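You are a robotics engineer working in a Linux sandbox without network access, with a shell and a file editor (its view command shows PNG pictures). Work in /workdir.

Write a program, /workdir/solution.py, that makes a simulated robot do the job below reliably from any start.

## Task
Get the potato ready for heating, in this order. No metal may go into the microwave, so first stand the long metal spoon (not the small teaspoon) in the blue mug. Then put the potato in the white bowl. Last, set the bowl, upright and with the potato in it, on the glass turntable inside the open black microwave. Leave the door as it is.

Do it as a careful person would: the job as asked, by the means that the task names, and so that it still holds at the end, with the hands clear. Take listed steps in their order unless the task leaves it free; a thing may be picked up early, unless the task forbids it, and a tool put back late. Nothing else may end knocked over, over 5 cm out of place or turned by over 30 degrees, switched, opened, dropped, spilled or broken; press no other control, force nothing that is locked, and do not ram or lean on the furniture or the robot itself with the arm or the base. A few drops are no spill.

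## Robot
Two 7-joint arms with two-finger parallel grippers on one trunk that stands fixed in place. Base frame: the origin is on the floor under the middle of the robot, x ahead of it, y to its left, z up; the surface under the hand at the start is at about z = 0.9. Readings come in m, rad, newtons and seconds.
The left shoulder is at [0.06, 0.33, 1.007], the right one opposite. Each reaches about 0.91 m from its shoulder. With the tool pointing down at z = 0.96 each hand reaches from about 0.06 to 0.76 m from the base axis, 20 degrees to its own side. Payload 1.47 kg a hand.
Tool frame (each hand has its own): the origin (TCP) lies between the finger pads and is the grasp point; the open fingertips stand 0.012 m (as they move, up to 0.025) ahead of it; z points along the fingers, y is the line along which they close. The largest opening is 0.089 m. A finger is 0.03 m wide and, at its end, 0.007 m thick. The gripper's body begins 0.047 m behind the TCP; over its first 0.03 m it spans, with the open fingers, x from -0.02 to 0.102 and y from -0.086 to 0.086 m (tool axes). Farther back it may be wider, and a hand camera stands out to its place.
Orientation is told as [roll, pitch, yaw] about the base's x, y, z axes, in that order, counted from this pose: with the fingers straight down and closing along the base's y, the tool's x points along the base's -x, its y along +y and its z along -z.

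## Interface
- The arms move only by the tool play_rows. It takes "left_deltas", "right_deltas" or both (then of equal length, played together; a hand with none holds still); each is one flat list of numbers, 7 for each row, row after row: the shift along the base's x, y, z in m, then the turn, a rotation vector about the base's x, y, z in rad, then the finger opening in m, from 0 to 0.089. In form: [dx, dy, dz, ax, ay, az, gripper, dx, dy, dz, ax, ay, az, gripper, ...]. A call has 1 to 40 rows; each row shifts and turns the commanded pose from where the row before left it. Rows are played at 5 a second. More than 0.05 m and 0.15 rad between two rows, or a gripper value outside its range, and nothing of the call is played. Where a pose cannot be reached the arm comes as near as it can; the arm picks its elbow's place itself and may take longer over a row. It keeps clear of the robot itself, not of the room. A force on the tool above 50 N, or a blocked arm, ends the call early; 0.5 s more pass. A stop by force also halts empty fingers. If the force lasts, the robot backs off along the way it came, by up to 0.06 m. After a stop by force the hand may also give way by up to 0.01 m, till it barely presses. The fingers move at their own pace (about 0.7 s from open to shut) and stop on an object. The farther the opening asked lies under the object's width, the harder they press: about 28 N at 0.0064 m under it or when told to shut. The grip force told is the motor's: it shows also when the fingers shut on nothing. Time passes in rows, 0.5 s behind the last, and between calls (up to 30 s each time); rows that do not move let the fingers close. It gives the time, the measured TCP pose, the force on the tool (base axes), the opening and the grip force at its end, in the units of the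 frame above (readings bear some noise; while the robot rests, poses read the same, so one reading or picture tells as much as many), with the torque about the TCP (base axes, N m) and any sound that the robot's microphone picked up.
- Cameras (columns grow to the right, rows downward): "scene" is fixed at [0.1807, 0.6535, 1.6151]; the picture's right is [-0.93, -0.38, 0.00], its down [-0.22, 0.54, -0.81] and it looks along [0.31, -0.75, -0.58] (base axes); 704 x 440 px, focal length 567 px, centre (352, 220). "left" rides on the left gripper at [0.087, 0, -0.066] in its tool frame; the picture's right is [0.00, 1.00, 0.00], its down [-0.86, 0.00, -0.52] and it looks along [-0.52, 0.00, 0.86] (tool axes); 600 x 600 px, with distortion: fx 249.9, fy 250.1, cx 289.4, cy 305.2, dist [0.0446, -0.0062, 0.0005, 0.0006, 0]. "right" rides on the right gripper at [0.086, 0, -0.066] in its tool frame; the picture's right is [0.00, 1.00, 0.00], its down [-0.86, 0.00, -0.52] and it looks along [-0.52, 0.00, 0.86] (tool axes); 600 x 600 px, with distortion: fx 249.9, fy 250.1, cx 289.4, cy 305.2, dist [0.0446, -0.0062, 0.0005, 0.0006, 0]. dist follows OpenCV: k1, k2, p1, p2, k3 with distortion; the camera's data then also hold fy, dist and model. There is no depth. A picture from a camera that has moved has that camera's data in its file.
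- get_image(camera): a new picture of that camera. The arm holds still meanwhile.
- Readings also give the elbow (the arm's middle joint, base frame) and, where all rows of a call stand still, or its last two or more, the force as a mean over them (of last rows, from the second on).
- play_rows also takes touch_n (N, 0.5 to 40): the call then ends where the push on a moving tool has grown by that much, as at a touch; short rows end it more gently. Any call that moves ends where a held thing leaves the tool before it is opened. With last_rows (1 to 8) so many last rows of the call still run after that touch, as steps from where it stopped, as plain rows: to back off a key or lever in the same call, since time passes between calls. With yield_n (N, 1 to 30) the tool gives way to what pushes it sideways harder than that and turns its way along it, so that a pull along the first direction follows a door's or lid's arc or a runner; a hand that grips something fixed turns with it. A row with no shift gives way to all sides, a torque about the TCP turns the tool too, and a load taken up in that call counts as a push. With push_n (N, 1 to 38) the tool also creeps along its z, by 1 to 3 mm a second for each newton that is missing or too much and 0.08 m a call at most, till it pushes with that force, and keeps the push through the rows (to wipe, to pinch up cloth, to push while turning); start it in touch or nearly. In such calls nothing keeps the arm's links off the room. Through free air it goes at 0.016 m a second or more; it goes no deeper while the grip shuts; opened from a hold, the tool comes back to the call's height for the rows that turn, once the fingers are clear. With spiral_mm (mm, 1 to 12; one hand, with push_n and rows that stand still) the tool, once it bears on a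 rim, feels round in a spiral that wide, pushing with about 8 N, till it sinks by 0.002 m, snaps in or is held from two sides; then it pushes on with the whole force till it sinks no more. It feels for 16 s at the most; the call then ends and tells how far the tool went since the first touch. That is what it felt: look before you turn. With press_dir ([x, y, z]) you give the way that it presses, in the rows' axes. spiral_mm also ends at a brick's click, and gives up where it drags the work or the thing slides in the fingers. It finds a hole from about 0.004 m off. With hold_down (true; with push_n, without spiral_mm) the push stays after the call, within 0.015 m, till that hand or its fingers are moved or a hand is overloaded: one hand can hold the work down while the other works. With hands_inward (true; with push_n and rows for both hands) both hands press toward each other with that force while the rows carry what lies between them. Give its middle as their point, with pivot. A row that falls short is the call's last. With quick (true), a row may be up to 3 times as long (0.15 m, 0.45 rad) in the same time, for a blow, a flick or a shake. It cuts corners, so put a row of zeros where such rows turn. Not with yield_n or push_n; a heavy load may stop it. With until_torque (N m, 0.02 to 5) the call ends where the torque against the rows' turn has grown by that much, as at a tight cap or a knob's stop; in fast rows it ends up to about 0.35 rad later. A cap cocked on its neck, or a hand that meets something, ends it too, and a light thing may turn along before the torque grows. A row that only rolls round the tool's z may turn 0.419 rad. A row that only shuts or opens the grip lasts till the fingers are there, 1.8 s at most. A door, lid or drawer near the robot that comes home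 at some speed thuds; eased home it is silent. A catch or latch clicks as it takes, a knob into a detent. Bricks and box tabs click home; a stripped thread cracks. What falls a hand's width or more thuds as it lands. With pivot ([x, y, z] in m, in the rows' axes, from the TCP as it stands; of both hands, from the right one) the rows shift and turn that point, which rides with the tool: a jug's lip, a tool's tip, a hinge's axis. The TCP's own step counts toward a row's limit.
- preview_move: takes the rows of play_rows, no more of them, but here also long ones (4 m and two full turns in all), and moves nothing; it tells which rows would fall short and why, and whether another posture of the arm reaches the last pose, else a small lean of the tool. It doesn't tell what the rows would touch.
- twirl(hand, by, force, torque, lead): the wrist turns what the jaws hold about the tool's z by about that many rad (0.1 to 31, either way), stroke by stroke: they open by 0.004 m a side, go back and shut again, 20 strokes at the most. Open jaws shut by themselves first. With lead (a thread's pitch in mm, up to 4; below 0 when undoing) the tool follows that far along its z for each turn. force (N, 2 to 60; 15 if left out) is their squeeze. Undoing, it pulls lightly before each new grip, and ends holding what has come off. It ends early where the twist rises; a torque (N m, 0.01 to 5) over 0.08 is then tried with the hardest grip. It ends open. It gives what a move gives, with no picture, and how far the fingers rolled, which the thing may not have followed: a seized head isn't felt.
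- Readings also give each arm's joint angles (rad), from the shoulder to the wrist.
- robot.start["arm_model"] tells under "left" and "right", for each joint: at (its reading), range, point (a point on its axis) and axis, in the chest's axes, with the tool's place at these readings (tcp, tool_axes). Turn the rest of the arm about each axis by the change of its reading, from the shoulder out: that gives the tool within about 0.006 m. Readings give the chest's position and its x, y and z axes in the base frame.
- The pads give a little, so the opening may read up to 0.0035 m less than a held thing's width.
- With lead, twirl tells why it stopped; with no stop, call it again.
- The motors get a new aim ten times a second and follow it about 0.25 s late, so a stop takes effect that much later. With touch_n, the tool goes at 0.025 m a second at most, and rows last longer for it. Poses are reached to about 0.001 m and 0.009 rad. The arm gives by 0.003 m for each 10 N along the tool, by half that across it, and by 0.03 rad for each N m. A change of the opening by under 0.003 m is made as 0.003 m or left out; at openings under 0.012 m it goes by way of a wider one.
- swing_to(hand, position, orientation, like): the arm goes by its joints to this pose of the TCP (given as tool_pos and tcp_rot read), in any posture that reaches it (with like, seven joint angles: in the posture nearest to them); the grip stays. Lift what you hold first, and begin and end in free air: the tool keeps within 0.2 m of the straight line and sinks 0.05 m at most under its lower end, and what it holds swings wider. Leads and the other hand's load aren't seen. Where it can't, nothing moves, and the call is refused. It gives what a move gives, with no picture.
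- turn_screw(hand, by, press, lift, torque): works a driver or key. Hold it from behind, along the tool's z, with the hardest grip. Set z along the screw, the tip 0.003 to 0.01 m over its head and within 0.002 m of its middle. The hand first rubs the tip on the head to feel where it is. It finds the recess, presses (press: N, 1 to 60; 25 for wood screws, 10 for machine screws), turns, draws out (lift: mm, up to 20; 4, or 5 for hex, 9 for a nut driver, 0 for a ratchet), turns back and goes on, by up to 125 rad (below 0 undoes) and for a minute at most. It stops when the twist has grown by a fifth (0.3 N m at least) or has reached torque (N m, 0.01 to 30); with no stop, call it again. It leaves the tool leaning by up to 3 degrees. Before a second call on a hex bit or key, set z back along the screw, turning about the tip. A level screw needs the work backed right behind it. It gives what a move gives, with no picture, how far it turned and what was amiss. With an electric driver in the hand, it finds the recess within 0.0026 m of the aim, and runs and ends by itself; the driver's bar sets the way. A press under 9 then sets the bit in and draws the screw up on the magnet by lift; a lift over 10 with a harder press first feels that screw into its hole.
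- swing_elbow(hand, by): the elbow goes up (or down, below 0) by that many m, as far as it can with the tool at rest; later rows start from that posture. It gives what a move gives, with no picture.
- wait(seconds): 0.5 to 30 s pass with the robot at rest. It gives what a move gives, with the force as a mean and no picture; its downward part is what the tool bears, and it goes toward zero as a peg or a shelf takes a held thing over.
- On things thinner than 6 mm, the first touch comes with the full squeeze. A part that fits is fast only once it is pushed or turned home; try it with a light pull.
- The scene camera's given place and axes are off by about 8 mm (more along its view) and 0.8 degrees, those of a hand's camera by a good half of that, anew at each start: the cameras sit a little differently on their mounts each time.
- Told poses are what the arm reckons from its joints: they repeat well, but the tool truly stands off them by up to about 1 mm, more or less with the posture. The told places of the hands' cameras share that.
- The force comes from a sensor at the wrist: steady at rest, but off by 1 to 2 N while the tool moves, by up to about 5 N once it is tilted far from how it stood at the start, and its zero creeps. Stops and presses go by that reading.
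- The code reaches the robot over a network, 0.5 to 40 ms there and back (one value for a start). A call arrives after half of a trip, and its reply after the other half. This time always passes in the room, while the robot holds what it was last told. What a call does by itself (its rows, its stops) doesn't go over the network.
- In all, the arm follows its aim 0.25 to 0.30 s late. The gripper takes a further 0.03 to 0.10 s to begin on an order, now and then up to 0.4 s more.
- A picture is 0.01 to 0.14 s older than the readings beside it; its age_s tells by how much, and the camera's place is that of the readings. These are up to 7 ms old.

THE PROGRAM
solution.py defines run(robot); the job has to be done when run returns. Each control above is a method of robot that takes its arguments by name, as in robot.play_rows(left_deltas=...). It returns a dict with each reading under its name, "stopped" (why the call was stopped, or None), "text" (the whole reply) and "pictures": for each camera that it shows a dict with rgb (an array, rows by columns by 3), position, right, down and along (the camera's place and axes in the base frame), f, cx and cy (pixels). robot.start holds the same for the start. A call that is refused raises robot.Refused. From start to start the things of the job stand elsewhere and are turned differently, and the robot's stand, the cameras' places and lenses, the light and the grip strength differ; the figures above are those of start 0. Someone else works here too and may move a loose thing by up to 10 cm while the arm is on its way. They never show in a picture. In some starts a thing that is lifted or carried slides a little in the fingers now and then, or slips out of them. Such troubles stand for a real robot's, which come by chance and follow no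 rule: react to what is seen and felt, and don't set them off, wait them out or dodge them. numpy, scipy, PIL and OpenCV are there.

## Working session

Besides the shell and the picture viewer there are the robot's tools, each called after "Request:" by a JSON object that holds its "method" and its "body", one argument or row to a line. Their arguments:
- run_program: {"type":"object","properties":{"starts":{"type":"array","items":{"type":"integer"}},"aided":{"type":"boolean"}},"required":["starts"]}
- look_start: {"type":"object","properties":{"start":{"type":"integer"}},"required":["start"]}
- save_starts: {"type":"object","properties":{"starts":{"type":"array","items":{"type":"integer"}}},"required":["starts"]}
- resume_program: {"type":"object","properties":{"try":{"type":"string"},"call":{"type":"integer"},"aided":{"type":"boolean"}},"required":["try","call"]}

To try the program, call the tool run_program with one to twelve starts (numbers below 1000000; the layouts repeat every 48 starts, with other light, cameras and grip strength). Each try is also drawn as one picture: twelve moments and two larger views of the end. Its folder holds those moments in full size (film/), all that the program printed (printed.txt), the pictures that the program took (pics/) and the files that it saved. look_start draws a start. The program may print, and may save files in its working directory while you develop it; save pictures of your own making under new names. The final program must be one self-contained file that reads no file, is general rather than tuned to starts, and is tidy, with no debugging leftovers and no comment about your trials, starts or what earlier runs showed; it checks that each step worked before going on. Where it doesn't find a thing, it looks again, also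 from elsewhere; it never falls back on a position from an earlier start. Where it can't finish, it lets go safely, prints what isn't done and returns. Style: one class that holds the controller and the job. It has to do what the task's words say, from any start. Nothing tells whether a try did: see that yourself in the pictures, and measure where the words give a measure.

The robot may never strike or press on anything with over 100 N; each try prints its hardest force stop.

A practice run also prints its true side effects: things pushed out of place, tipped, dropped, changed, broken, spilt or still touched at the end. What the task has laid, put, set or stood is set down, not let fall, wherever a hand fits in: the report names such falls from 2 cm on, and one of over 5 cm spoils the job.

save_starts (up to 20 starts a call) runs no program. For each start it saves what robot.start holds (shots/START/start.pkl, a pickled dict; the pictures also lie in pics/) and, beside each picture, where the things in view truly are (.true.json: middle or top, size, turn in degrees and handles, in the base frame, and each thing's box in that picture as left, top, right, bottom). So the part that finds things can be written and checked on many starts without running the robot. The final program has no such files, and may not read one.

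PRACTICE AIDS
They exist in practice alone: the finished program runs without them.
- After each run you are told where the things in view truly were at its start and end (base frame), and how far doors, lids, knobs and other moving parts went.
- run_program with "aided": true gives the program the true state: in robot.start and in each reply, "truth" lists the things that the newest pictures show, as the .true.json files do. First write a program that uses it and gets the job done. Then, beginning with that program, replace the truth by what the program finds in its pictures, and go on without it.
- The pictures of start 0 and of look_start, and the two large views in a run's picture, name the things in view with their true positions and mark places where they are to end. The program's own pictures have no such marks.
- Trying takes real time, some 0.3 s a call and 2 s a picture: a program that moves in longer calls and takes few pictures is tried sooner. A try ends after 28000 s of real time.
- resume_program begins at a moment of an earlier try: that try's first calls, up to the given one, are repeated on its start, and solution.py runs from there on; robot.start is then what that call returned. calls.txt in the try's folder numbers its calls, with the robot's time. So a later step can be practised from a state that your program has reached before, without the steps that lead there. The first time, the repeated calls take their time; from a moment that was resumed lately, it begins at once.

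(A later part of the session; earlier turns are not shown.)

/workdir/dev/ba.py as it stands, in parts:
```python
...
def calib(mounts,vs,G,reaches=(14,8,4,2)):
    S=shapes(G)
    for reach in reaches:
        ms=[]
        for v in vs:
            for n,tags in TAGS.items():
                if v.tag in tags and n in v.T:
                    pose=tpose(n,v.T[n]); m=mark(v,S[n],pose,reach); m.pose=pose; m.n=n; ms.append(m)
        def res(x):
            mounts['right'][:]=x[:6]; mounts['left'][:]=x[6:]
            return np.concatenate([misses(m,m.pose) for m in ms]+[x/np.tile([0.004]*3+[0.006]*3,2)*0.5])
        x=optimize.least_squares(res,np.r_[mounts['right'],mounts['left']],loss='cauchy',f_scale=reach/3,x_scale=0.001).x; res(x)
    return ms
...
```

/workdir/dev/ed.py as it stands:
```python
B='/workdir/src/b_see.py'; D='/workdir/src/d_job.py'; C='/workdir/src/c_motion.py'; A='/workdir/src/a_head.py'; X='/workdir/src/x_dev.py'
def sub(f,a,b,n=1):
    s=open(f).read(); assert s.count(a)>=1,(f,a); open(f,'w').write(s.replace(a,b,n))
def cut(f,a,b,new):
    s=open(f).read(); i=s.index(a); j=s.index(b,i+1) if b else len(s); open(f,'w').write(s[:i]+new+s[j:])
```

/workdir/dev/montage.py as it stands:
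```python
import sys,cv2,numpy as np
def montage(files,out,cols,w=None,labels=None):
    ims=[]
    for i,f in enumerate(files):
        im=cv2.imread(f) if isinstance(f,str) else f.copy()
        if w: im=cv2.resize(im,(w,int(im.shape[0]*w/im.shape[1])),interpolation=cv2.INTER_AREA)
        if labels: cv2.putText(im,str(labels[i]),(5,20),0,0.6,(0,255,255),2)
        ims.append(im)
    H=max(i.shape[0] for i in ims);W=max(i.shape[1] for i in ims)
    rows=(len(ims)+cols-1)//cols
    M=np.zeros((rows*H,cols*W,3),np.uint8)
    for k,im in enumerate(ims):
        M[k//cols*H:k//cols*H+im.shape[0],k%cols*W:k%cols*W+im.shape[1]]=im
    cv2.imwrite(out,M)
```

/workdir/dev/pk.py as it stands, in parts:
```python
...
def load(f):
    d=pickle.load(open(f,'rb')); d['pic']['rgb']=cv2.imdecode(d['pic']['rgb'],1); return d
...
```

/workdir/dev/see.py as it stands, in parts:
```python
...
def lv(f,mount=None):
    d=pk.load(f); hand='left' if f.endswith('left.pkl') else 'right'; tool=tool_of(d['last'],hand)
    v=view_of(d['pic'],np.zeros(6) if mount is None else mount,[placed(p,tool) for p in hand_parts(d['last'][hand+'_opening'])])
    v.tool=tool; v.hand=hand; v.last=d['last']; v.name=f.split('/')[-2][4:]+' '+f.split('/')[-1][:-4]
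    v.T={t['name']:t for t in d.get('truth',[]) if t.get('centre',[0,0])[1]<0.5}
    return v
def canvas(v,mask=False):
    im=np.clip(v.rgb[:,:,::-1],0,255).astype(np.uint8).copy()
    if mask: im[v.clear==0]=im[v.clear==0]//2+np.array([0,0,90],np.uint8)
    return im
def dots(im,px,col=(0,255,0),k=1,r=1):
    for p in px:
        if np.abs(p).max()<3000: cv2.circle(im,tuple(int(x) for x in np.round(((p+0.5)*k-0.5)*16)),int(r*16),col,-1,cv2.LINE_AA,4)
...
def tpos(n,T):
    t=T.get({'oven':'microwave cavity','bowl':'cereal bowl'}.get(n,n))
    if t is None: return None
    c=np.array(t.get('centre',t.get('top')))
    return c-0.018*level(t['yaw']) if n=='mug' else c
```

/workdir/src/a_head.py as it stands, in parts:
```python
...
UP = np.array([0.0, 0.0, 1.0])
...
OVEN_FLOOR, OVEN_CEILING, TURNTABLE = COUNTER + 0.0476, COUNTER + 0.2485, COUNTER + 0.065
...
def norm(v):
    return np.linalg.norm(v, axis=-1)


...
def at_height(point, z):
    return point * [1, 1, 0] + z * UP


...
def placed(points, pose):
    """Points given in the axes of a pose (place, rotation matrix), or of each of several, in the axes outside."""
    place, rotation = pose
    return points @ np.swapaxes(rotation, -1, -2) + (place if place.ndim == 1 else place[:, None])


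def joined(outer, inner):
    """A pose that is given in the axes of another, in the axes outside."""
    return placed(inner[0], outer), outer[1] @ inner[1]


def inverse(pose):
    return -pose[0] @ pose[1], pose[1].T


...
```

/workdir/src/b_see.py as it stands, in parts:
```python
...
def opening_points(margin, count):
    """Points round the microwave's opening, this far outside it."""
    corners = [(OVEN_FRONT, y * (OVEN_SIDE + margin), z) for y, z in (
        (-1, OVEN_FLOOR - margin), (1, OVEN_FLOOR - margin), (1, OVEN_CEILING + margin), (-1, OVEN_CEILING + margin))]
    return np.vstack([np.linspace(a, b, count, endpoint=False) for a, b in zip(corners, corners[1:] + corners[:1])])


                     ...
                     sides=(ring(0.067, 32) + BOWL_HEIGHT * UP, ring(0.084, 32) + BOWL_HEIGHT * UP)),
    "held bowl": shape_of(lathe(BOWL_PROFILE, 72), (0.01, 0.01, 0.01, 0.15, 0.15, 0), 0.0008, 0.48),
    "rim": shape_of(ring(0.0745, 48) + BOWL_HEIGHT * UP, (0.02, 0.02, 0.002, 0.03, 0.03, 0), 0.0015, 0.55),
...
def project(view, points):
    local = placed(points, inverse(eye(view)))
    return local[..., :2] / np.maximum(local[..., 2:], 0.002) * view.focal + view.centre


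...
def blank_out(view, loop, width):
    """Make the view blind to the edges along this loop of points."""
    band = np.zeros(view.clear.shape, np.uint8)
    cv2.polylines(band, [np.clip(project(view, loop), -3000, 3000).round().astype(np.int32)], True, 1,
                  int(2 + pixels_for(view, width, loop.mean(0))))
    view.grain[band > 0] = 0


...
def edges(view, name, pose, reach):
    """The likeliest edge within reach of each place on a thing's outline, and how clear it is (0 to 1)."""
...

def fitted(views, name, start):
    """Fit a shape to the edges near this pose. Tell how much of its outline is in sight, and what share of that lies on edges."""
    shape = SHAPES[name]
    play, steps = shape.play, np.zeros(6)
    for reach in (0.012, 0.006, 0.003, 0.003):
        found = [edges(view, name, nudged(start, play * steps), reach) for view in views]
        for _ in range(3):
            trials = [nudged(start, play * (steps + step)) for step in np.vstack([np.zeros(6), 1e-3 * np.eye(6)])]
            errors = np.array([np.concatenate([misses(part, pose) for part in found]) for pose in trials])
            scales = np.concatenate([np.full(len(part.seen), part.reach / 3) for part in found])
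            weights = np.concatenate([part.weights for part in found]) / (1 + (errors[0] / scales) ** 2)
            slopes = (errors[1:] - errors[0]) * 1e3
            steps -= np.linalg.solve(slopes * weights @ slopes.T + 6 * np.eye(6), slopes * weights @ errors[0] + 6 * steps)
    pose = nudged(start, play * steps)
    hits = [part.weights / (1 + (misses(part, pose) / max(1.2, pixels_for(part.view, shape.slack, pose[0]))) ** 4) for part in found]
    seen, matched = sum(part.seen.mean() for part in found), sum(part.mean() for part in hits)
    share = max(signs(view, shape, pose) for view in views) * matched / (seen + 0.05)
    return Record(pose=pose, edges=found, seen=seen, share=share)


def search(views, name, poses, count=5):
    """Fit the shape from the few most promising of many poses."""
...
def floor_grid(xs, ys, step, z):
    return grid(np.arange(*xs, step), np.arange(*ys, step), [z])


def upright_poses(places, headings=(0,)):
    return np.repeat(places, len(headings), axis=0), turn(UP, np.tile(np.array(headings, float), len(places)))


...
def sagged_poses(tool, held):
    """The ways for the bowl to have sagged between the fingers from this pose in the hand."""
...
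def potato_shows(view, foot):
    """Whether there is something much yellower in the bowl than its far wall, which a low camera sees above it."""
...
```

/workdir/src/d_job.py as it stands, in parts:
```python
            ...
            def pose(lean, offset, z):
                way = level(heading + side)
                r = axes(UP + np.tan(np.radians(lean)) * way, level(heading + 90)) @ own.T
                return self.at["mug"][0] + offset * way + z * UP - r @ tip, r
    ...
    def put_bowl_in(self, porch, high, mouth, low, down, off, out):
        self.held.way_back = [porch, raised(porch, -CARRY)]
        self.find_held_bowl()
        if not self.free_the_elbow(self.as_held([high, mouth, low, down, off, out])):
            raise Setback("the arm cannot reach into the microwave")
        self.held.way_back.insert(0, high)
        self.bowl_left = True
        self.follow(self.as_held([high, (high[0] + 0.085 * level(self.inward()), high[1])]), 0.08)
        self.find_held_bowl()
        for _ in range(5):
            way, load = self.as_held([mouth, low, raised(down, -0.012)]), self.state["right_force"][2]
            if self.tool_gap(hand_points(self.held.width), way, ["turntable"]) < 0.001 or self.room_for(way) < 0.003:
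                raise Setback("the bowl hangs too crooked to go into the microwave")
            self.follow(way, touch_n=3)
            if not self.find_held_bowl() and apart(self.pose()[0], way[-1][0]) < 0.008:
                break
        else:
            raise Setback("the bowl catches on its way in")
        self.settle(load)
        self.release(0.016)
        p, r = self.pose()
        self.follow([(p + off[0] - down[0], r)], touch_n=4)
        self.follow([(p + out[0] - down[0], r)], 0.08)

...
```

```bash
cd /workdir && python3 dev/sum.py 'runs/025_*'; grep -n -A60 'STEP load_oven' runs/025_start13671/log.txt | grep -v 'find \(mug\|potato\)' | cut -c1-200 | head -90
```

```text
16 .S.P.B.C. b:4mm 0.70>0.57 m:2mm 0.72>0.31 p:6mm 0.79>0.45 s:3mm 0.72>0.19 held ['0.77=2', '0.50=6', '0.40=4'] 221.5s
       gs87 rs131 gp35 rp48 gb50F-2.0 rb115F0.3 tipmoved 2 0 3
       heldbowl F0.81/1°/1 F0.65/2°/1 T0.49/6°/14 T0.68/3°/2 F0.66/2°/3 | oven  T T e=5.0  T T e=5.6
2044 .S.P.B.C. b:3mm 0.67>0.34 m:4mm 0.69>0.41 p:2mm 0.80>0.50 s:3mm 0.67>0.18 held ['0.82=2', '0.74=5', '0.63=6'] 220.8s
       gs85 rs157 gp35 rp43 gb52F-0.2 rb112F-1.6 tipmoved 14 0 0
       heldbowl F0.74/1°/1 F0.65/1°/1 T0.52/1°/11 T0.59/1°/1 F0.65/0°/1 | oven  T T e=1.9  T T e=2.1
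11557 .S.P.B.C. b:3mm 0.70>0.56 m:2mm 0.72>0.32 p:15mm 0.67>0.84 s:3mm 0.69>0.49 held ['0.78=2', '0.73=8', '0.46=8'] 207.1s
       gs85 rs148 gp35 rp44 gb50F0.2 rb115F-2.5 tipmoved 12 0 1
       heldbowl F0.76/1°/1 T0.78/14°/1 F0.77/1°/1 F0.73/1°/1 | oven  T T e=2.0  T T e=3.7
12614 .S.P.B.C. b:3mm 0.65>0.40 m:3mm 0.67>0.40 p:2mm 0.68>0.55 s:3mm 0.73>0.48 held ['0.81=6', '0.54=9', '0.33=5'] 214.3s
       gs85 rs156 gp35 rp43 gb51F0.2 rb113F-2.2 tipmoved 51 3 6
       heldbowl F0.73/1°/1 F0.69/1°/1 F0.42/2°/11 F0.59/2°/2 | oven  T T e=4.4  T T e=5.2
13671 .S.P.B!?.B!?.B.C. b:3mm 0.71>0.90 m:2mm 0.71>0.44 p:5mm 0.74>0.60 s:2mm 0.62>0.41 held ['0.75=2', '0.72=4', '0.62=4'] 341.9s
       162.2 SETBACK the bowl hangs too crooked to go into the microwave p=[0.6901, -0.1957, 1.0505] F=[0.2, 0.3, -4.1] o=0.01
       217.1 SETBACK the bowl hangs too crooked to go into the microwave p=[0.6905, -0.1964, 1.0508] F=[-0.1, -0.3, -4.2] o=0.
       gs87 rs134 gp35 rp44 gb51F0.8 rb55F-2.2 gb52F-3.9 rb56F-1.6 gb51F0.6 rb113F-1.5 tipmoved 2 4 1
       heldbowl F0.74/1°/0 F0.66/1°/1 T0.49/10°/9 F0.66/2°/1 F0.66/2°/1 T0.53/8°/10 F0.69/1°/1 F0.70/1°/1 F0.48/1°/8 F0.64/1°/1 | oven  F F F  F F F  T T e=1.9  T T e=6.8
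14728 .S.P.B.C. b:5mm 0.72>0.23 m:3mm 0.73>0.27 p:5mm 0.86>0.49 s:2mm 0.68>0.51 held ['0.78=2', '0.68=3', '0.61=3'] 226.6s
       gs83 rs126 gp35 rp44 gb50F-0.3 rb114F-1.6 tipmoved 3 1 0
       heldbowl F0.72/2°/1 F0.68/2°/0 F0.45/7°/9 F0.63/2°/1 | oven  T T e=3.6  T T e=1.3
94: 121.9 STEP load_oven
95- 140.9 plan 44 ((-1, 60, 0.025), 0.0182) cpu 1.5
96- 140.9 look p24 watch right
97- 140.9 look p25 watch left
98- 140.9   find bowl True 0.83/1.56 other 0.00/0.00 e=1.3
100- 148.5 grip bowl p=[0.5124, -0.1322, 0.951] F=[0.1, -0.7, 1.5] o=0.0297
101- 150.9 gripped bowl p=[0.5128, -0.1327, 0.9509] F=[0.1, 0.1, 0.8] o=0.0147
102- 153.1 look p26 findheldbowl right
103- 153.1    TRUTH potato [ 0.53  -0.068  0.963] -9.0 8
104- 153.1    TRUTH bowl [ 0.532 -0.067  0.962] -90.0 1
105- 153.1   heldbowl False 0.74 tilt 1 fit e=0 kept e=4 p=[0.5122, -0.1325, 0.9762] F=[0.2, 0.0, -4.2] o=0.0147
106- 157.7 look p27 findheldbowl right
107- 157.7    TRUTH potato [ 0.675 -0.152  0.962] -69.0 2
108- 157.7    TRUTH bowl [ 0.674 -0.155  0.961] -149.0 0
109- 157.7   heldbowl False 0.66 tilt 1 fit e=1 kept e=4 p=[0.6079, -0.1716, 0.9762] F=[0.2, -0.4, -3.7] o=0.0147
110- 162.2 look p28 findheldbowl right
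111- 162.2    TRUTH potato [ 0.755 -0.178  1.037] -69.0 8
112- 162.2    TRUTH bowl [ 0.757 -0.179  1.036] -149.0 1
113- 162.2   heldbowl True 0.49 tilt 10 fit e=9 kept e=9 p=[0.6901, -0.1957, 1.0505] F=[0.2, 0.3, -4.1] o=0.0147
114- 162.2 SETBACK the bowl hangs too crooked to go into the microwave p=[0.6901, -0.1957, 1.0505] F=[0.2, 0.3, -4.1] o=0.0147
115- 162.2 STEP set_back
116- 168.7 STOP stopped in row 2 (right hand): the force on the tool changed [] p=[0.6133, -0.1723, 0.9569] F=[-0.3, 0.0, -4.0] o=0.0143
117- 170.2 release bowl p=[0.6137, -0.172, 0.9551] F=[-0.4, 0.0, -2.2] o=0.0143
118- 172.2 STEP take_stock
119- 176.5 look p29 lookintooven right
120- 176.5    TRUTH potato [ 0.681 -0.151  0.934] -69.0 6
121- 176.5    TRUTH bowl [ 0.68  -0.151  0.934] -146.0 0
122- 178.2 look p30 lookintooven right
123- 178.2   in oven False False False
124- 183.5 look p31 survey right
125- 183.5 look p32 survey left
126- 183.5   find bowl False 0.00/0.00 other 0.90/0.53 
129- 183.5   find in mug 0.70 e=6
130- 187.3 look p33 survey right
131- 187.3 look p34 survey left
132- 187.3   find bowl True 0.88/0.56 other 0.14/1.00 e=1.4
133: 187.3 STEP load_oven
134- 197.4 plan 38 ((-1, 0, 0.025), 0.0265) cpu 0.6
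135- 197.4 look p35 watch right
136- 197.4 look p36 watch left
137- 197.4   find bowl True 0.75/0.97 other 0.24/0.78 e=0.4
139- 204.9 grip bowl p=[0.6173, -0.1669, 0.9509] F=[-0.1, -0.2, 1.0] o=0.0297
140- 207.1 gripped bowl p=[0.618, -0.1661, 0.9515] F=[-0.1, 0.0, -3.9] o=0.0147
141- 209.2 look p37 findheldbowl right
142- 209.2    TRUTH potato [ 0.687 -0.149  0.962] -70.0 2
143- 209.2    TRUTH bowl [ 0.684 -0.15   0.962] -147.0 1
144- 209.2   heldbowl False 0.66 tilt 2 fit e=1 kept e=7 p=[0.6166, -0.1673, 0.9755] F=[0.3, -0.4, -4.1] o=0.0147
145- 212.6 look p38 findheldbowl right
146- 212.6    TRUTH potato [ 0.678 -0.155  0.961] -70.0 1
147- 212.6    TRUTH bowl [ 0.675 -0.156  0.961] -147.0 1
148- 212.6   heldbowl False 0.66 tilt 2 fit e=1 kept e=6 p=[0.6085, -0.1731, 0.9757] F=[-0.1, -0.4, -4.0] o=0.0147
149- 217.1 look p39 findheldbowl right
150- 217.1    TRUTH potato [ 0.76  -0.178  1.037] -70.0 1
151- 217.1    TRUTH bowl [ 0.757 -0.179  1.037] -147.0 1
152- 217.1   heldbowl True 0.53 tilt 8 fit e=10 kept e=10 p=[0.6905, -0.1964, 1.0508] F=[-0.1, -0.3, -4.2] o=0.0147
153- 217.1 SETBACK the bowl hangs too crooked to go into the microwave p=[0.6905, -0.1964, 1.0508] F=[-0.1, -0.3, -4.2] o=0.0147
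154- 217.1 STEP set_back
155- 223.4 STOP stopped in row 2 (right hand): the force on the tool changed [] p=[0.6138, -0.1732, 0.9581] F=[-0.1, -0.1, -4.4] o=0.0143
156- 224.9 release bowl p=[0.6146, -0.1732, 0.956] F=[0.8, -0.9, -1.6] o=0.0143
157- 226.9 STEP take_stock
158- 231.2 look p40 lookintooven right
159- 231.2    TRUTH potato [ 0.683 -0.15   0.934] -67.0 1
160- 231.2    TRUTH bowl [ 0.68  -0.151  0.934] -143.0 0
161- 232.8 look p41 lookintooven right
162- 232.8   in oven False False False
163- 251.6 look p42 survey right
164- 251.6 look p43 survey left
165- 251.6   find bowl False 0.00/0.00 other 0.90/0.53 
168- 251.6   find in mug 0.70 e=7
169- 255.1 look p44 survey right
170- 255.1 look p45 survey left
171- 255.1   find bowl True 0.91/0.56 other 0.19/1.00 e=1.3
172: 255.1 STEP load_oven
173- 264.1 plan 38 ((-1, 0, 0.025), 0.0265) cpu 0.6
174- 264.1 look p46 watch right
175- 264.1 look p47 watch left
176- 264.1   find bowl True 0.71/0.97 other 0.05/0.45 e=1.0
178- 272.0 grip bowl p=[0.6163, -0.1669, 0.9509] F=[0.2, 0.0, 0.5] o=0.0297
179- 274.1 gripped bowl p=[0.6164, -0.1668, 0.9506] F=[0.2, -0.1, 0.6] o=0.014
180- 276.3 look p48 findheldbowl right
181- 276.3    TRUTH potato [ 0.687 -0.15   0.963] -67.0 2
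182- 276.3    TRUTH bowl [ 0.684 -0.151  0.963] -143.0 1
183- 276.3   heldbowl False 0.69 tilt 1 fit e=1 kept e=5 p=[0.6162, -0.1679, 0.9764] F=[0.1, 0.0, -4.2] o=0.014
184- 279.7 look p49 findheldbowl right
185- 279.7    TRUTH potato [ 0.68  -0.155  0.962] -67.0 2
186- 279.7    TRUTH bowl [ 0.677 -0.157  0.962] -143.0 1
187- 279.7   heldbowl False 0.70 tilt 1 fit e=1 kept e=5 p=[0.6092, -0.1733, 0.9757] F=[0.2, -0.3, -4.1] o=0.014
188- 284.2 look p50 findheldbowl right
189- 284.2    TRUTH potato [ 0.761 -0.178  1.037] -68.0 1
190- 284.2    TRUTH bowl [ 0.758 -0.18   1.036] -144.0 1
```

```bash
cd /workdir/dev && cat see.py pk.py t_held.py | head -120
```

```text
import sys,glob,pickle,time; sys.path.insert(0,'/workdir/dev')
import pk
from montage import montage
exec(open('/workdir/src/a_head.py').read()+open('/workdir/src/b_see.py').read())
def tool_of(last,hand): return np.array(last[hand+'_tool_pos']), Rotation.from_euler('xyz',last[hand+'_tcp_rot']).as_matrix()@HAND_DOWN
def lv(f,mount=None):
    d=pk.load(f); hand='left' if f.endswith('left.pkl') else 'right'; tool=tool_of(d['last'],hand)
    v=view_of(d['pic'],np.zeros(6) if mount is None else mount,[placed(p,tool) for p in hand_parts(d['last'][hand+'_opening'])])
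    v.tool=tool; v.hand=hand; v.last=d['last']; v.name=f.split('/')[-2][4:]+' '+f.split('/')[-1][:-4]
    v.T={t['name']:t for t in d.get('truth',[]) if t.get('centre',[0,0])[1]<0.5}
    return v
def canvas(v,mask=False):
    im=np.clip(v.rgb[:,:,::-1],0,255).astype(np.uint8).copy()
    if mask: im[v.clear==0]=im[v.clear==0]//2+np.array([0,0,90],np.uint8)
    return im
def dots(im,px,col=(0,255,0),k=1,r=1):
    for p in px:
        if np.abs(p).max()<3000: cv2.circle(im,tuple(int(x) for x in np.round(((p+0.5)*k-0.5)*16)),int(r*16),col,-1,cv2.LINE_AA,4)
def crop(v,px_list,size=300,pad=15,cols=((0,255,0),(0,0,255),(255,0,255),(255,255,0))):
    a=np.clip(np.vstack(px_list),0,599); c=(a.min(0)+a.max(0))/2; h=(a.max(0)-a.min(0)).max()/2+pad; k=size/(2*h); o=c-h
    im=cv2.warpAffine(canvas(v),np.array([[k,0,-k*o[0]],[0,k,-k*o[1]]]),(size,size),flags=cv2.INTER_CUBIC)
    for px,col in zip(px_list,cols): dots(im,(px-o)*k,col,r=1.1)
    return im
def shot(fit,i=0,size=300,pad=15):
    e=fit.edges[i]; px=project(e.view,placed(e.points,fit.pose)); return crop(e.view,[px[e.seen],px[~e.seen]],size,pad)
def tpos(n,T):
    t=T.get({'oven':'microwave cavity','bowl':'cereal bowl'}.get(n,n))
    if t is None: return None
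    c=np.array(t.get('centre',t.get('top')))
    return c-0.018*level(t['yaw']) if n=='mug' else c
import pickle,cv2,glob,numpy as np
def load(f):
    d=pickle.load(open(f,'rb')); d['pic']['rgb']=cv2.imdecode(d['pic']['rgb'],1); return d
def bgr(f): return load(f)['pic']['rgb'][:,:,::-1].copy()
def mont(fs,out,cols=3,w=None):
    from montage import montage
    montage([bgr(f) for f in fs],out,cols,w,[f.split('/')[-1][:-4] for f in fs])
if __name__=='__main__':
    import sys
    fs=[f for a in sys.argv[4:] for f in sorted(glob.glob(a))]
    mont(fs,sys.argv[1],int(sys.argv[2]),int(sys.argv[3]))
from see import *
def held_fit(v,d,mode):
    h=d['held']; tool=v.tool
    if mode>0: blank_out(v,d['at']['mug'][0]+ring(MUG_RADIUS-0.0015,36)+MUG_HEIGHT*UP,0.008)
    stay=fitted([v],'held spoon',joined(tool,h.pose)); fits=search([v],'held spoon',slid_poses(tool,h.first_pose),10)+[stay]
    tip=placed(SPOON_TIP,joined(tool,h.pose))
    return max(fits,key=lambda f:f.share+0.08*(f is stay) if mode<2 else f.share-min(0.15,5*norm(placed(SPOON_TIP,f.pose)-tip))),stay
rows=[]
for f in sorted(glob.glob('../runs/01[789]*/p*_right.pkl')):
    d=pk.load(f); h=d['held']
    if not h or h.name!='spoon' or any(k in f for k in ('018_start5/','018_start8/','018_start13/')): continue
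    v=lv(f,d['mounts']['right'])
    if 'spoon' not in v.T or v.T['spoon']['centre'][2]<1.01: continue
    c=np.array(v.T['spoon']['centre']); r=[]
    for mode in (0,1,2):
        b,stay=held_fit(v,d,mode); r+=[b.share,norm(placed(np.array([-0.0555,0,0]),b.pose)-c)*1000]
    rows.append(r)
    if max(r[1::2])>6: print(v.name,np.round(r,2))
rows=np.array(rows); print(len(rows),np.percentile(rows,[0,10,50,90,100],axis=0).round(2))
```

```bash
cd /workdir/dev && cat > t_hb.py <<'E'
from see import *
ims=[]
for f in ['../runs/025_start13671/p27_findheldbowl_right.pkl','../runs/025_start13671/p28_findheldbowl_right.pkl']+sorted(glob.glob('../runs/025_start2044/*findheldbowl*'))[2:4]:
    d=pk.load(f); v=lv(f,d['mounts']['right']); h=d['held']
    thought=joined(v.tool,h.first_pose)
    fits=[fitted([v],'held bowl',p) for p in [thought]+sagged_poses(v.tool,h.first_pose)]
    b=max(fits,key=lambda x:x.share)
    im=canvas(v,True)
    for fit,col in ((fits[0],(0,255,0)),(b,(0,0,255))):
        e=fit.edges[0]; px=project(v,placed(e.points,fit.pose)); dots(im,px[e.seen],col,r=1.5)
    print(v.name,fits[0].share,b.share,fits[0].seen,b.seen)
    ims.append(im)
montage(ims,'/tmp/m.png',2,600)
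E
python3 t_hb.py
```

```text
start13671 p27_findheldbowl_right 0.6591432772838421 0.6637781787852018 0.78125 0.78125
start13671 p28_findheldbowl_right 0.4659026502032238 0.4882207238598076 0.65625 0.671875
start2044 p28_findheldbowl_right 0.4970699205863383 0.5209182386899892 0.578125 0.59375
start2044 p29_findheldbowl_right 0.34596299464421404 0.6696565001104721 0.609375 0.71875
```

View /tmp/m.png

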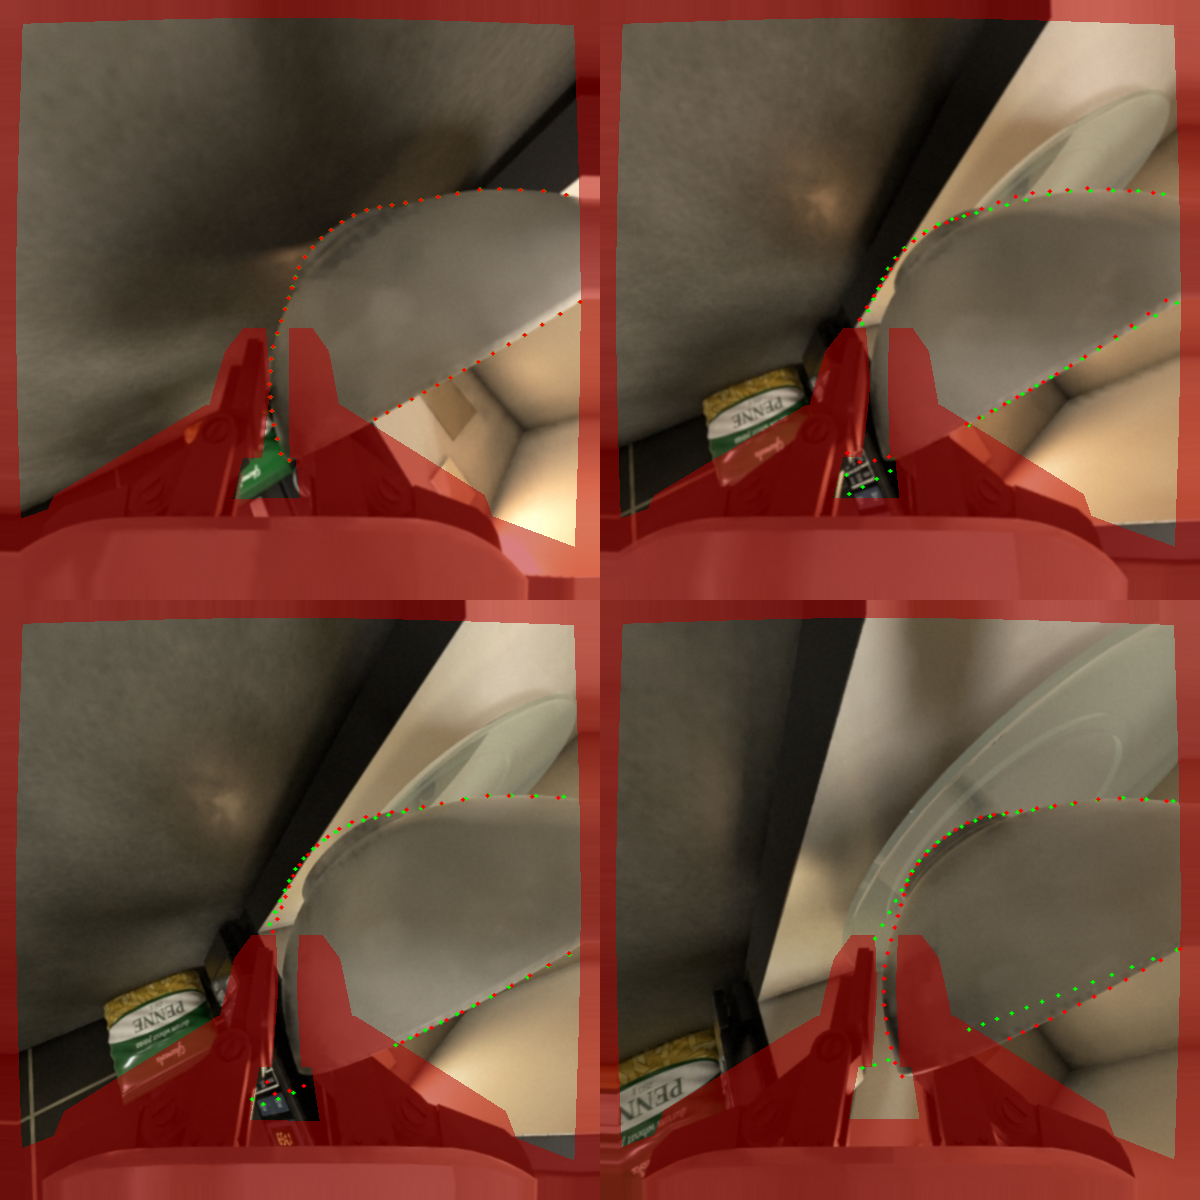

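```bash
cd /workdir && python3 - <<'E'
import sys; sys.path.insert(0,'dev')
from ed import *
sub(B,'''def fitted(views, name, start):''','''def fitted(views, name, start, reaches=(0.012, 0.006, 0.003, 0.003)):''')
sub(B,'''    for reach in (0.012, 0.006, 0.003, 0.003):''','''    for reach in reaches:''')
E
cd dev && cat > t_hb2.py <<'E'
from see import *
rows=[]
fs=sorted(glob.glob('../runs/02[1-5]*/p*_right.pkl'))
for f in fs:
    d=pk.load(f); h=d['held']
    if not h or h.name!='bowl': continue
    v=lv(f,d['mounts']['right']); c=tpos('bowl',v.T)
    if c is None: continue
    thought=joined(v.tool,getattr(h,'first_pose',h.pose)); fp=getattr(h,'first_pose',h.pose)
    r=[]
    starts=[thought]+sagged_poses(v.tool,fp)
    big=[fitted([v],'held bowl',p) for p in starts]
    small=[fitted([v],'held bowl',p,(0.003,0.003,0.002)) for p in starts]
    blank_out(v,placed(opening_points(0,10),d['at']['oven']),0.006)
    big2=[fitted([v],'held bowl',p) for p in starts]
    for fits in (big,small,big+small,big2):
        b=max(fits,key=lambda x:x.share); r+=[b.share,norm(placed(0.034*UP,b.pose)-c)*1000]
    r+=[small[0].share, norm(placed(0.034*UP,thought)-c)*1000]
    rows.append(r); print(f[8:-23].ljust(22),np.round(r,2).tolist(), v.T['cereal bowl'].get('tilt'))
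print(np.percentile(rows,[0,10,50,90,100],axis=0).round(2))
E
time python3 t_hb2.py
```

```text
021_star               [0.71, 0.86, 0.47, 4.12, 0.71, 0.86, 0.7, 0.68, 0.39, 5.09] 1
021_star               [0.72, 1.48, 0.46, 4.07, 0.72, 1.48, 0.72, 1.48, 0.28, 5.8] 0
021_star               [0.66, 2.11, 0.58, 4.6, 0.66, 2.11, 0.66, 2.15, 0.5, 4.83] 0
021_star               [0.65, 1.23, 0.5, 0.5, 0.65, 1.23, 0.63, 1.27, 0.5, 4.98] 0
021_star               [0.66, 1.36, 0.41, 6.79, 0.66, 1.36, 0.63, 1.39, 0.33, 4.96] 0
021_star               [0.68, 1.18, 0.42, 7.52, 0.68, 1.18, 0.68, 0.9, 0.29, 4.96] 0
024_star               [0.69, 1.41, 0.55, 1.89, 0.69, 1.41, 0.71, 1.38, 0.55, 4.39] 0
024_star               [0.67, 1.46, 0.5, 1.14, 0.67, 1.46, 0.66, 1.51, 0.5, 4.15] 1
024_star               [0.8, 1.74, 0.67, 1.2, 0.8, 1.74, 0.79, 1.75, 0.08, 16.32] 10
024_star               [0.68, 2.03, 0.69, 1.92, 0.69, 1.92, 0.68, 2.17, 0.11, 15.89] 10
024_star               [0.68, 1.38, 0.68, 1.4, 0.68, 1.4, 0.68, 1.38, 0.24, 15.09] 10
024_star               [0.74, 1.29, 0.73, 1.43, 0.74, 1.29, 0.73, 1.25, 0.12, 17.56] 10
024_star               [0.7, 1.49, 0.66, 1.77, 0.7, 1.49, 0.66, 1.53, 0.21, 17.03] 9
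024_star               [0.68, 1.32, 0.69, 1.29, 0.69, 1.29, 0.68, 1.32, 0.16, 17.22] 9
024_star               [0.78, 1.61, 0.66, 2.59, 0.78, 1.61, 0.77, 1.58, 0.1, 16.98] 10
024_star               [0.72, 1.23, 0.68, 1.26, 0.72, 1.23, 0.72, 1.15, 0.19, 17.33] 9
024_star               [0.66, 1.33, 0.68, 1.62, 0.68, 1.62, 0.66, 1.33, 0.34, 10.35] 6
025_start11557/p26     [0.76, 1.3, 0.57, 3.47, 0.76, 1.3, 0.77, 1.55, 0.57, 2.96] 1
025_start11557/p27     [0.78, 1.27, 0.78, 1.24, 0.78, 1.27, 0.77, 1.38, 0.15, 18.62] 14
025_start11557/p28     [0.77, 0.94, 0.76, 1.01, 0.77, 0.94, 0.77, 0.94, 0.11, 18.02] 1
025_start11557/p29     [0.76, 0.91, 0.76, 0.88, 0.76, 0.91, 0.76, 0.91, 0.15, 17.53] 2
025_start12614/p26     [0.73, 0.63, 0.44, 3.88, 0.73, 0.63, 0.72, 0.76, 0.44, 5.13] 0
025_start12614/p27     [0.69, 0.62, 0.52, 4.64, 0.69, 0.62, 0.69, 0.62, 0.47, 4.62] 0
025_start12614/p28     [0.42, 10.95, 0.35, 9.1, 0.42, 10.95, 0.43, 12.73, 0.29, 4.41] 0
025_start12614/p29     [0.53, 4.36, 0.42, 5.33, 0.53, 4.36, 0.53, 4.36, 0.42, 4.24] 0
025_start13671/p26     [0.74, 0.28, 0.69, 1.15, 0.74, 0.28, 0.72, 0.27, 0.69, 3.97] 1
025_start13671/p27     [0.66, 0.73, 0.52, 1.38, 0.66, 0.73, 0.62, 0.73, 0.52, 3.95] 0
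025_start13671/p28     [0.49, 8.99, 0.47, 11.51, 0.49, 8.99, 0.52, 9.64, 0.31, 4.45] 1
025_start13671/p37     [0.66, 1.48, 0.46, 4.6, 0.66, 1.48, 0.65, 1.49, 0.4, 6.68] 1
025_start13671/p38     [0.66, 0.79, 0.48, 2.9, 0.66, 0.79, 0.62, 0.78, 0.48, 5.82] 1
025_start13671/p39     [0.53, 9.83, 0.47, 12.1, 0.53, 9.83, 0.5, 10.02, 0.38, 6.04] 1
025_start13671/p48     [0.69, 1.14, 0.73, 1.23, 0.73, 1.23, 0.69, 1.07, 0.59, 5.22] 1
025_start13671/p49     [0.7, 1.31, 0.72, 1.38, 0.72, 1.38, 0.67, 1.3, 0.59, 5.02] 1
025_start13671/p50     [0.48, 7.87, 0.5, 8.44, 0.5, 8.44, 0.48, 14.18, 0.33, 4.96] 1
025_start13671/p51     [0.72, 1.36, 0.72, 1.37, 0.72, 1.36, 0.72, 1.36, 0.63, 5.65] 1
025_start14728/p26     [0.72, 0.9, 0.73, 0.9, 0.73, 0.9, 0.72, 0.91, 0.73, 3.57] 1
025_start14728/p27     [0.68, 0.47, 0.52, 5.56, 0.68, 0.47, 0.65, 0.52, 0.52, 3.13] 1
025_start14728/p28     [0.45, 9.17, 0.72, 1.71, 0.72, 1.71, 0.43, 22.98, 0.72, 3.89] 1
025_start14728/p29     [0.71, 1.54, 0.71, 1.49, 0.71, 1.54, 0.71, 1.54, 0.71, 3.44] 0
025_start16/p26        [0.81, 1.3, 0.78, 1.24, 0.81, 1.3, 0.77, 1.24, 0.78, 2.97] 0
025_start16/p27        [0.65, 1.27, 0.49, 2.92, 0.65, 1.27, 0.61, 1.31, 0.43, 4.22] 3
025_start16/p28        [0.49, 14.18, 0.78, 0.9, 0.78, 0.9, 0.58, 6.51, 0.32, 6.42] 7
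025_start16/p29        [0.69, 1.02, 0.7, 0.76, 0.7, 0.76, 0.69, 1.02, 0.6, 6.19] 3
025_start16/p30        [0.73, 1.09, 0.71, 1.27, 0.73, 1.09, 0.73, 1.09, 0.5, 6.96] 6
025_start2044/p26      [0.74, 0.62, 0.43, 2.9, 0.74, 0.62, 0.74, 0.64, 0.43, 4.44] 0
025_start2044/p27      [0.65, 1.24, 0.47, 0.65, 0.65, 1.24, 0.63, 1.05, 0.47, 4.86] 1
025_start2044/p28      [0.52, 11.47, 0.41, 16.21, 0.52, 11.47, 0.51, 13.03, 0.21, 4.75] 1
025_start2044/p29      [0.67, 0.98, 0.38, 11.98, 0.67, 0.98, 0.67, 0.98, 0.18, 5.93] 1
025_start2044/p30      [0.39, 16.84, 0.3, 15.06, 0.39, 16.84, 0.39, 16.84, 0.2, 5.73] 2
[[ 0.39  0.28  0.3   0.5   0.39  0.28  0.39  0.27  0.08  2.96]
 [ 0.49  0.71  0.41  0.9   0.53  0.71  0.51  0.72  0.14  3.83]
 [ 0.68  1.31  0.57  1.77  0.69  1.3   0.68  1.33  0.4   5.09]
 [ 0.76  9.3   0.74  9.58  0.77  8.55  0.77 10.56  0.65 17.24]
 [ 0.81 16.84  0.78 16.21  0.81 16.84  0.79 22.98  0.78 18.62]]
real	1m26.319s
user	1m25.961s
sys	0m0.307s
```

```bash
cd /workdir && python3 - <<'E'
import sys; sys.path.insert(0,'dev')
from ed import *
sub(B,'''def fitted(views, name, start, reaches=(0.012, 0.006, 0.003, 0.003)):''','''def fitted(views, name, start):''')
sub(B,'''    for reach in reaches:''','''    for reach in (0.012, 0.006, 0.003, 0.003):''')
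sub(B,'''0.0008, 0.48),''','''0.0008, 0.6),''')
sub(D,'''high[0] + 0.085 * level''','''high[0] + 0.05 * level''')
E
grep -n 'potato\|STEP\|look' runs/025_start11557/log.txt | cut -c1-170 | head -70; grep -n 'held\|release\|STOP' runs/025_start12614/log.txt | cut -c1-170 | head
```

```text
1:   0.0 STEP take_stock
2:  20.4 look p01 getready right
5:  20.4    TRUTH potato [ 0.355 -0.018  0.926] -67.0 0
10:  23.6 look p02 getready right
13:  26.8 look p03 getready right
16:  36.8 look p04 survey right
17:  36.8 look p05 survey left
20:  36.8   find potato True 0.92/1.00 other 0.40/1.00 e=1.5 a=-11
23:  36.8 STEP stand_spoon
25:  43.6 look p06 watch right
26:  43.6 look p07 watch left
29:  43.6   find potato True 0.80/1.64 other 0.33/1.75 e=2.2 a=-1
34:  52.3 look p08 standspoon right
38:  61.9 look p09 watch right
40:  61.9 look p10 watch left
43:  61.9   find potato True 0.67/0.62 other 0.84/0.55 e=14.7 a=-49
45:  67.4 look p11 standspoon right
49:  74.3 look p12 watch right
51:  74.3 look p13 watch left
54:  74.3   find potato None 0.00/0.00 other 0.00/0.00 e=14.7 a=-49
56:  80.2 STEP take_stock
57:  86.0 look p14 survey right
59:  86.0 look p15 survey left
62:  86.0   find potato True 0.91/1.00 other 0.33/1.00 e=0.4 a=-8
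65:  86.0 STEP fill_bowl
67:  93.7 look p16 watch right
68:  93.7 look p17 watch left
71:  93.7   find potato True 0.85/1.77 other 0.26/1.62 e=2.0 a=-9
72: 101.0 grip potato p=[0.3556, -0.0194, 0.9344] F=[0.0, 0.0, 0.1] o=0.0888
73: 102.5 gripped potato p=[0.3556, -0.0193, 0.9348] F=[0.0, -0.1, 0.0] o=0.0659
75: 107.0 look p18 watch right
76: 107.0    TRUTH potato [ 0.525 -0.021  1.025] -9.0 1
77: 107.0 look p19 watch left
81: 113.0 look p20 watch right
82: 113.0    TRUTH potato [ 0.526 -0.02   0.936] -9.0 2
83: 113.0 look p21 watch left
86: 113.0 release potato p=[0.5286, -0.0188, 0.944] F=[0.3, -0.2, -1.6] o=0.0659
87: 118.1 STEP take_stock
88: 123.0 look p22 survey right
89: 123.0 look p23 survey left
92: 123.0   find potato True 0.87/1.00 other 0.00/0.00 e=1.7 a=-6
95: 123.0 STEP load_oven
97: 139.8 look p24 watch right
98: 139.8 look p25 watch left
103: 150.3 look p26 findheldbowl right
104: 150.3    TRUTH potato [ 0.529 -0.017  0.963] -10.0 8
107: 154.8 look p27 findheldbowl right
108: 154.8    TRUTH potato [ 0.68  -0.106  0.942] -75.0 24
111: 159.3 look p28 findheldbowl right
112: 159.3    TRUTH potato [ 0.76  -0.129  1.04 ] -75.0 3
116: 166.7 look p29 findheldbowl right
117: 166.7    TRUTH potato [ 0.857 -0.159  1.   ] -75.0 10
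121: 174.4 STEP take_stock
122: 178.3 look p30 lookintooven right
124: 183.6 look p31 survey right
125: 183.6 look p32 survey left
128: 183.6 STEP centre_bowl
129: 198.5 STEP take_stock
130: 201.8 look p33 lookintooven right
131: 201.8    TRUTH potato [ 0.921 -0.177  0.999] -75.0 8
134: 207.1 look p34 survey right
135: 207.1 look p35 survey left
36:  53.5   find held 0.81 tip moved [-18.   0.  48.] e=6
44:  58.8   find held 0.54 tip moved [ 0. -0.  3.] e=9
47:  64.1   find held 0.33 tip moved [1. 1. 6.] e=5
48:  71.0 STOP stopped in row 7 (right hand): the force on the tool changed [] p=[0.3829, 0.0893, 1.056] F=[0.3, -0.3, -0.4] o=0.0119
55:  71.0 release spoon p=[0.3829, 0.0893, 1.056] F=[0.3, -0.3, -0.4] o=0.0119
80: 106.8 STOP stopped in row 4 (right hand): the force on the tool changed [] p=[0.5297, -0.0719, 0.9431] F=[0.2, -0.1, -1.3] o=0.0655
86: 106.8 release potato p=[0.5297, -0.0719, 0.9431] F=[0.2, -0.1, -1.3] o=0.0655
103: 147.8 look p26 findheldbowl right
106: 147.8   heldbowl False 0.73 tilt 1 fit e=1 kept e=5 p=[0.5119, -0.1325, 0.9757] F=[0.7, -0.1, -4.6] o=0.0148
107: 152.4 look p27 findheldbowl right
```

```bash
cd /workdir/dev && cat > t_rim2.py <<'E'
from see import *
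ims=[]
for f in sorted(glob.glob('../runs/020_start2044/p10[45]*lookinto*')):
    d=pk.load(f); v=lv(f,d['mounts']['right']); c=tpos('bowl',v.T)
    places = placed(floor_grid((-0.14, 0.07), (-0.08, 0.08), 0.003, TURNTABLE), d['at']["oven"])
    b=max(search([v],'rim',upright_poses(places),8),key=lambda x:x.share,default=None)
    print(v.name,b.share,b.seen,placed(b.pose[0],inverse(d['at']['oven'])).round(3),placed(c,inverse(d['at']['oven'])).round(3),v.T['cereal bowl'],np.degrees(np.arccos(b.pose[1][2,2])),potato_shows(v,at_height(b.pose[0],TURNTABLE)))
    im=canvas(v); e=b.edges[0]; dots(im,project(v,placed(e.points,b.pose))); ims.append(im)
montage(ims,'/tmp/m.png',2,600)
E
python3 t_rim2.py
```

```text
start2044 p104_lookintooven_right 0.6363396423842932 1.0 [-0.075  0.005  0.964] [-0.086  0.006  1.002] {'name': 'cereal bowl', 'centre': [0.789, -0.251, 1.002], 'size': [0.15, 0.148, 0.068], 'yaw': -149.0, 'tilt': 6, 'foot_top_z': [0.958, 1.047]} 4.504588299675781 True
start2044 p105_lookintooven_right 0.6860271095645782 1.0 [-0.078  0.006  0.965] [-0.086  0.006  1.002] {'name': 'cereal bowl', 'centre': [0.789, -0.251, 1.002], 'size': [0.15, 0.148, 0.068], 'yaw': -149.0, 'tilt': 6, 'foot_top_z': [0.958, 1.047]} 4.345834998612986 True
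```

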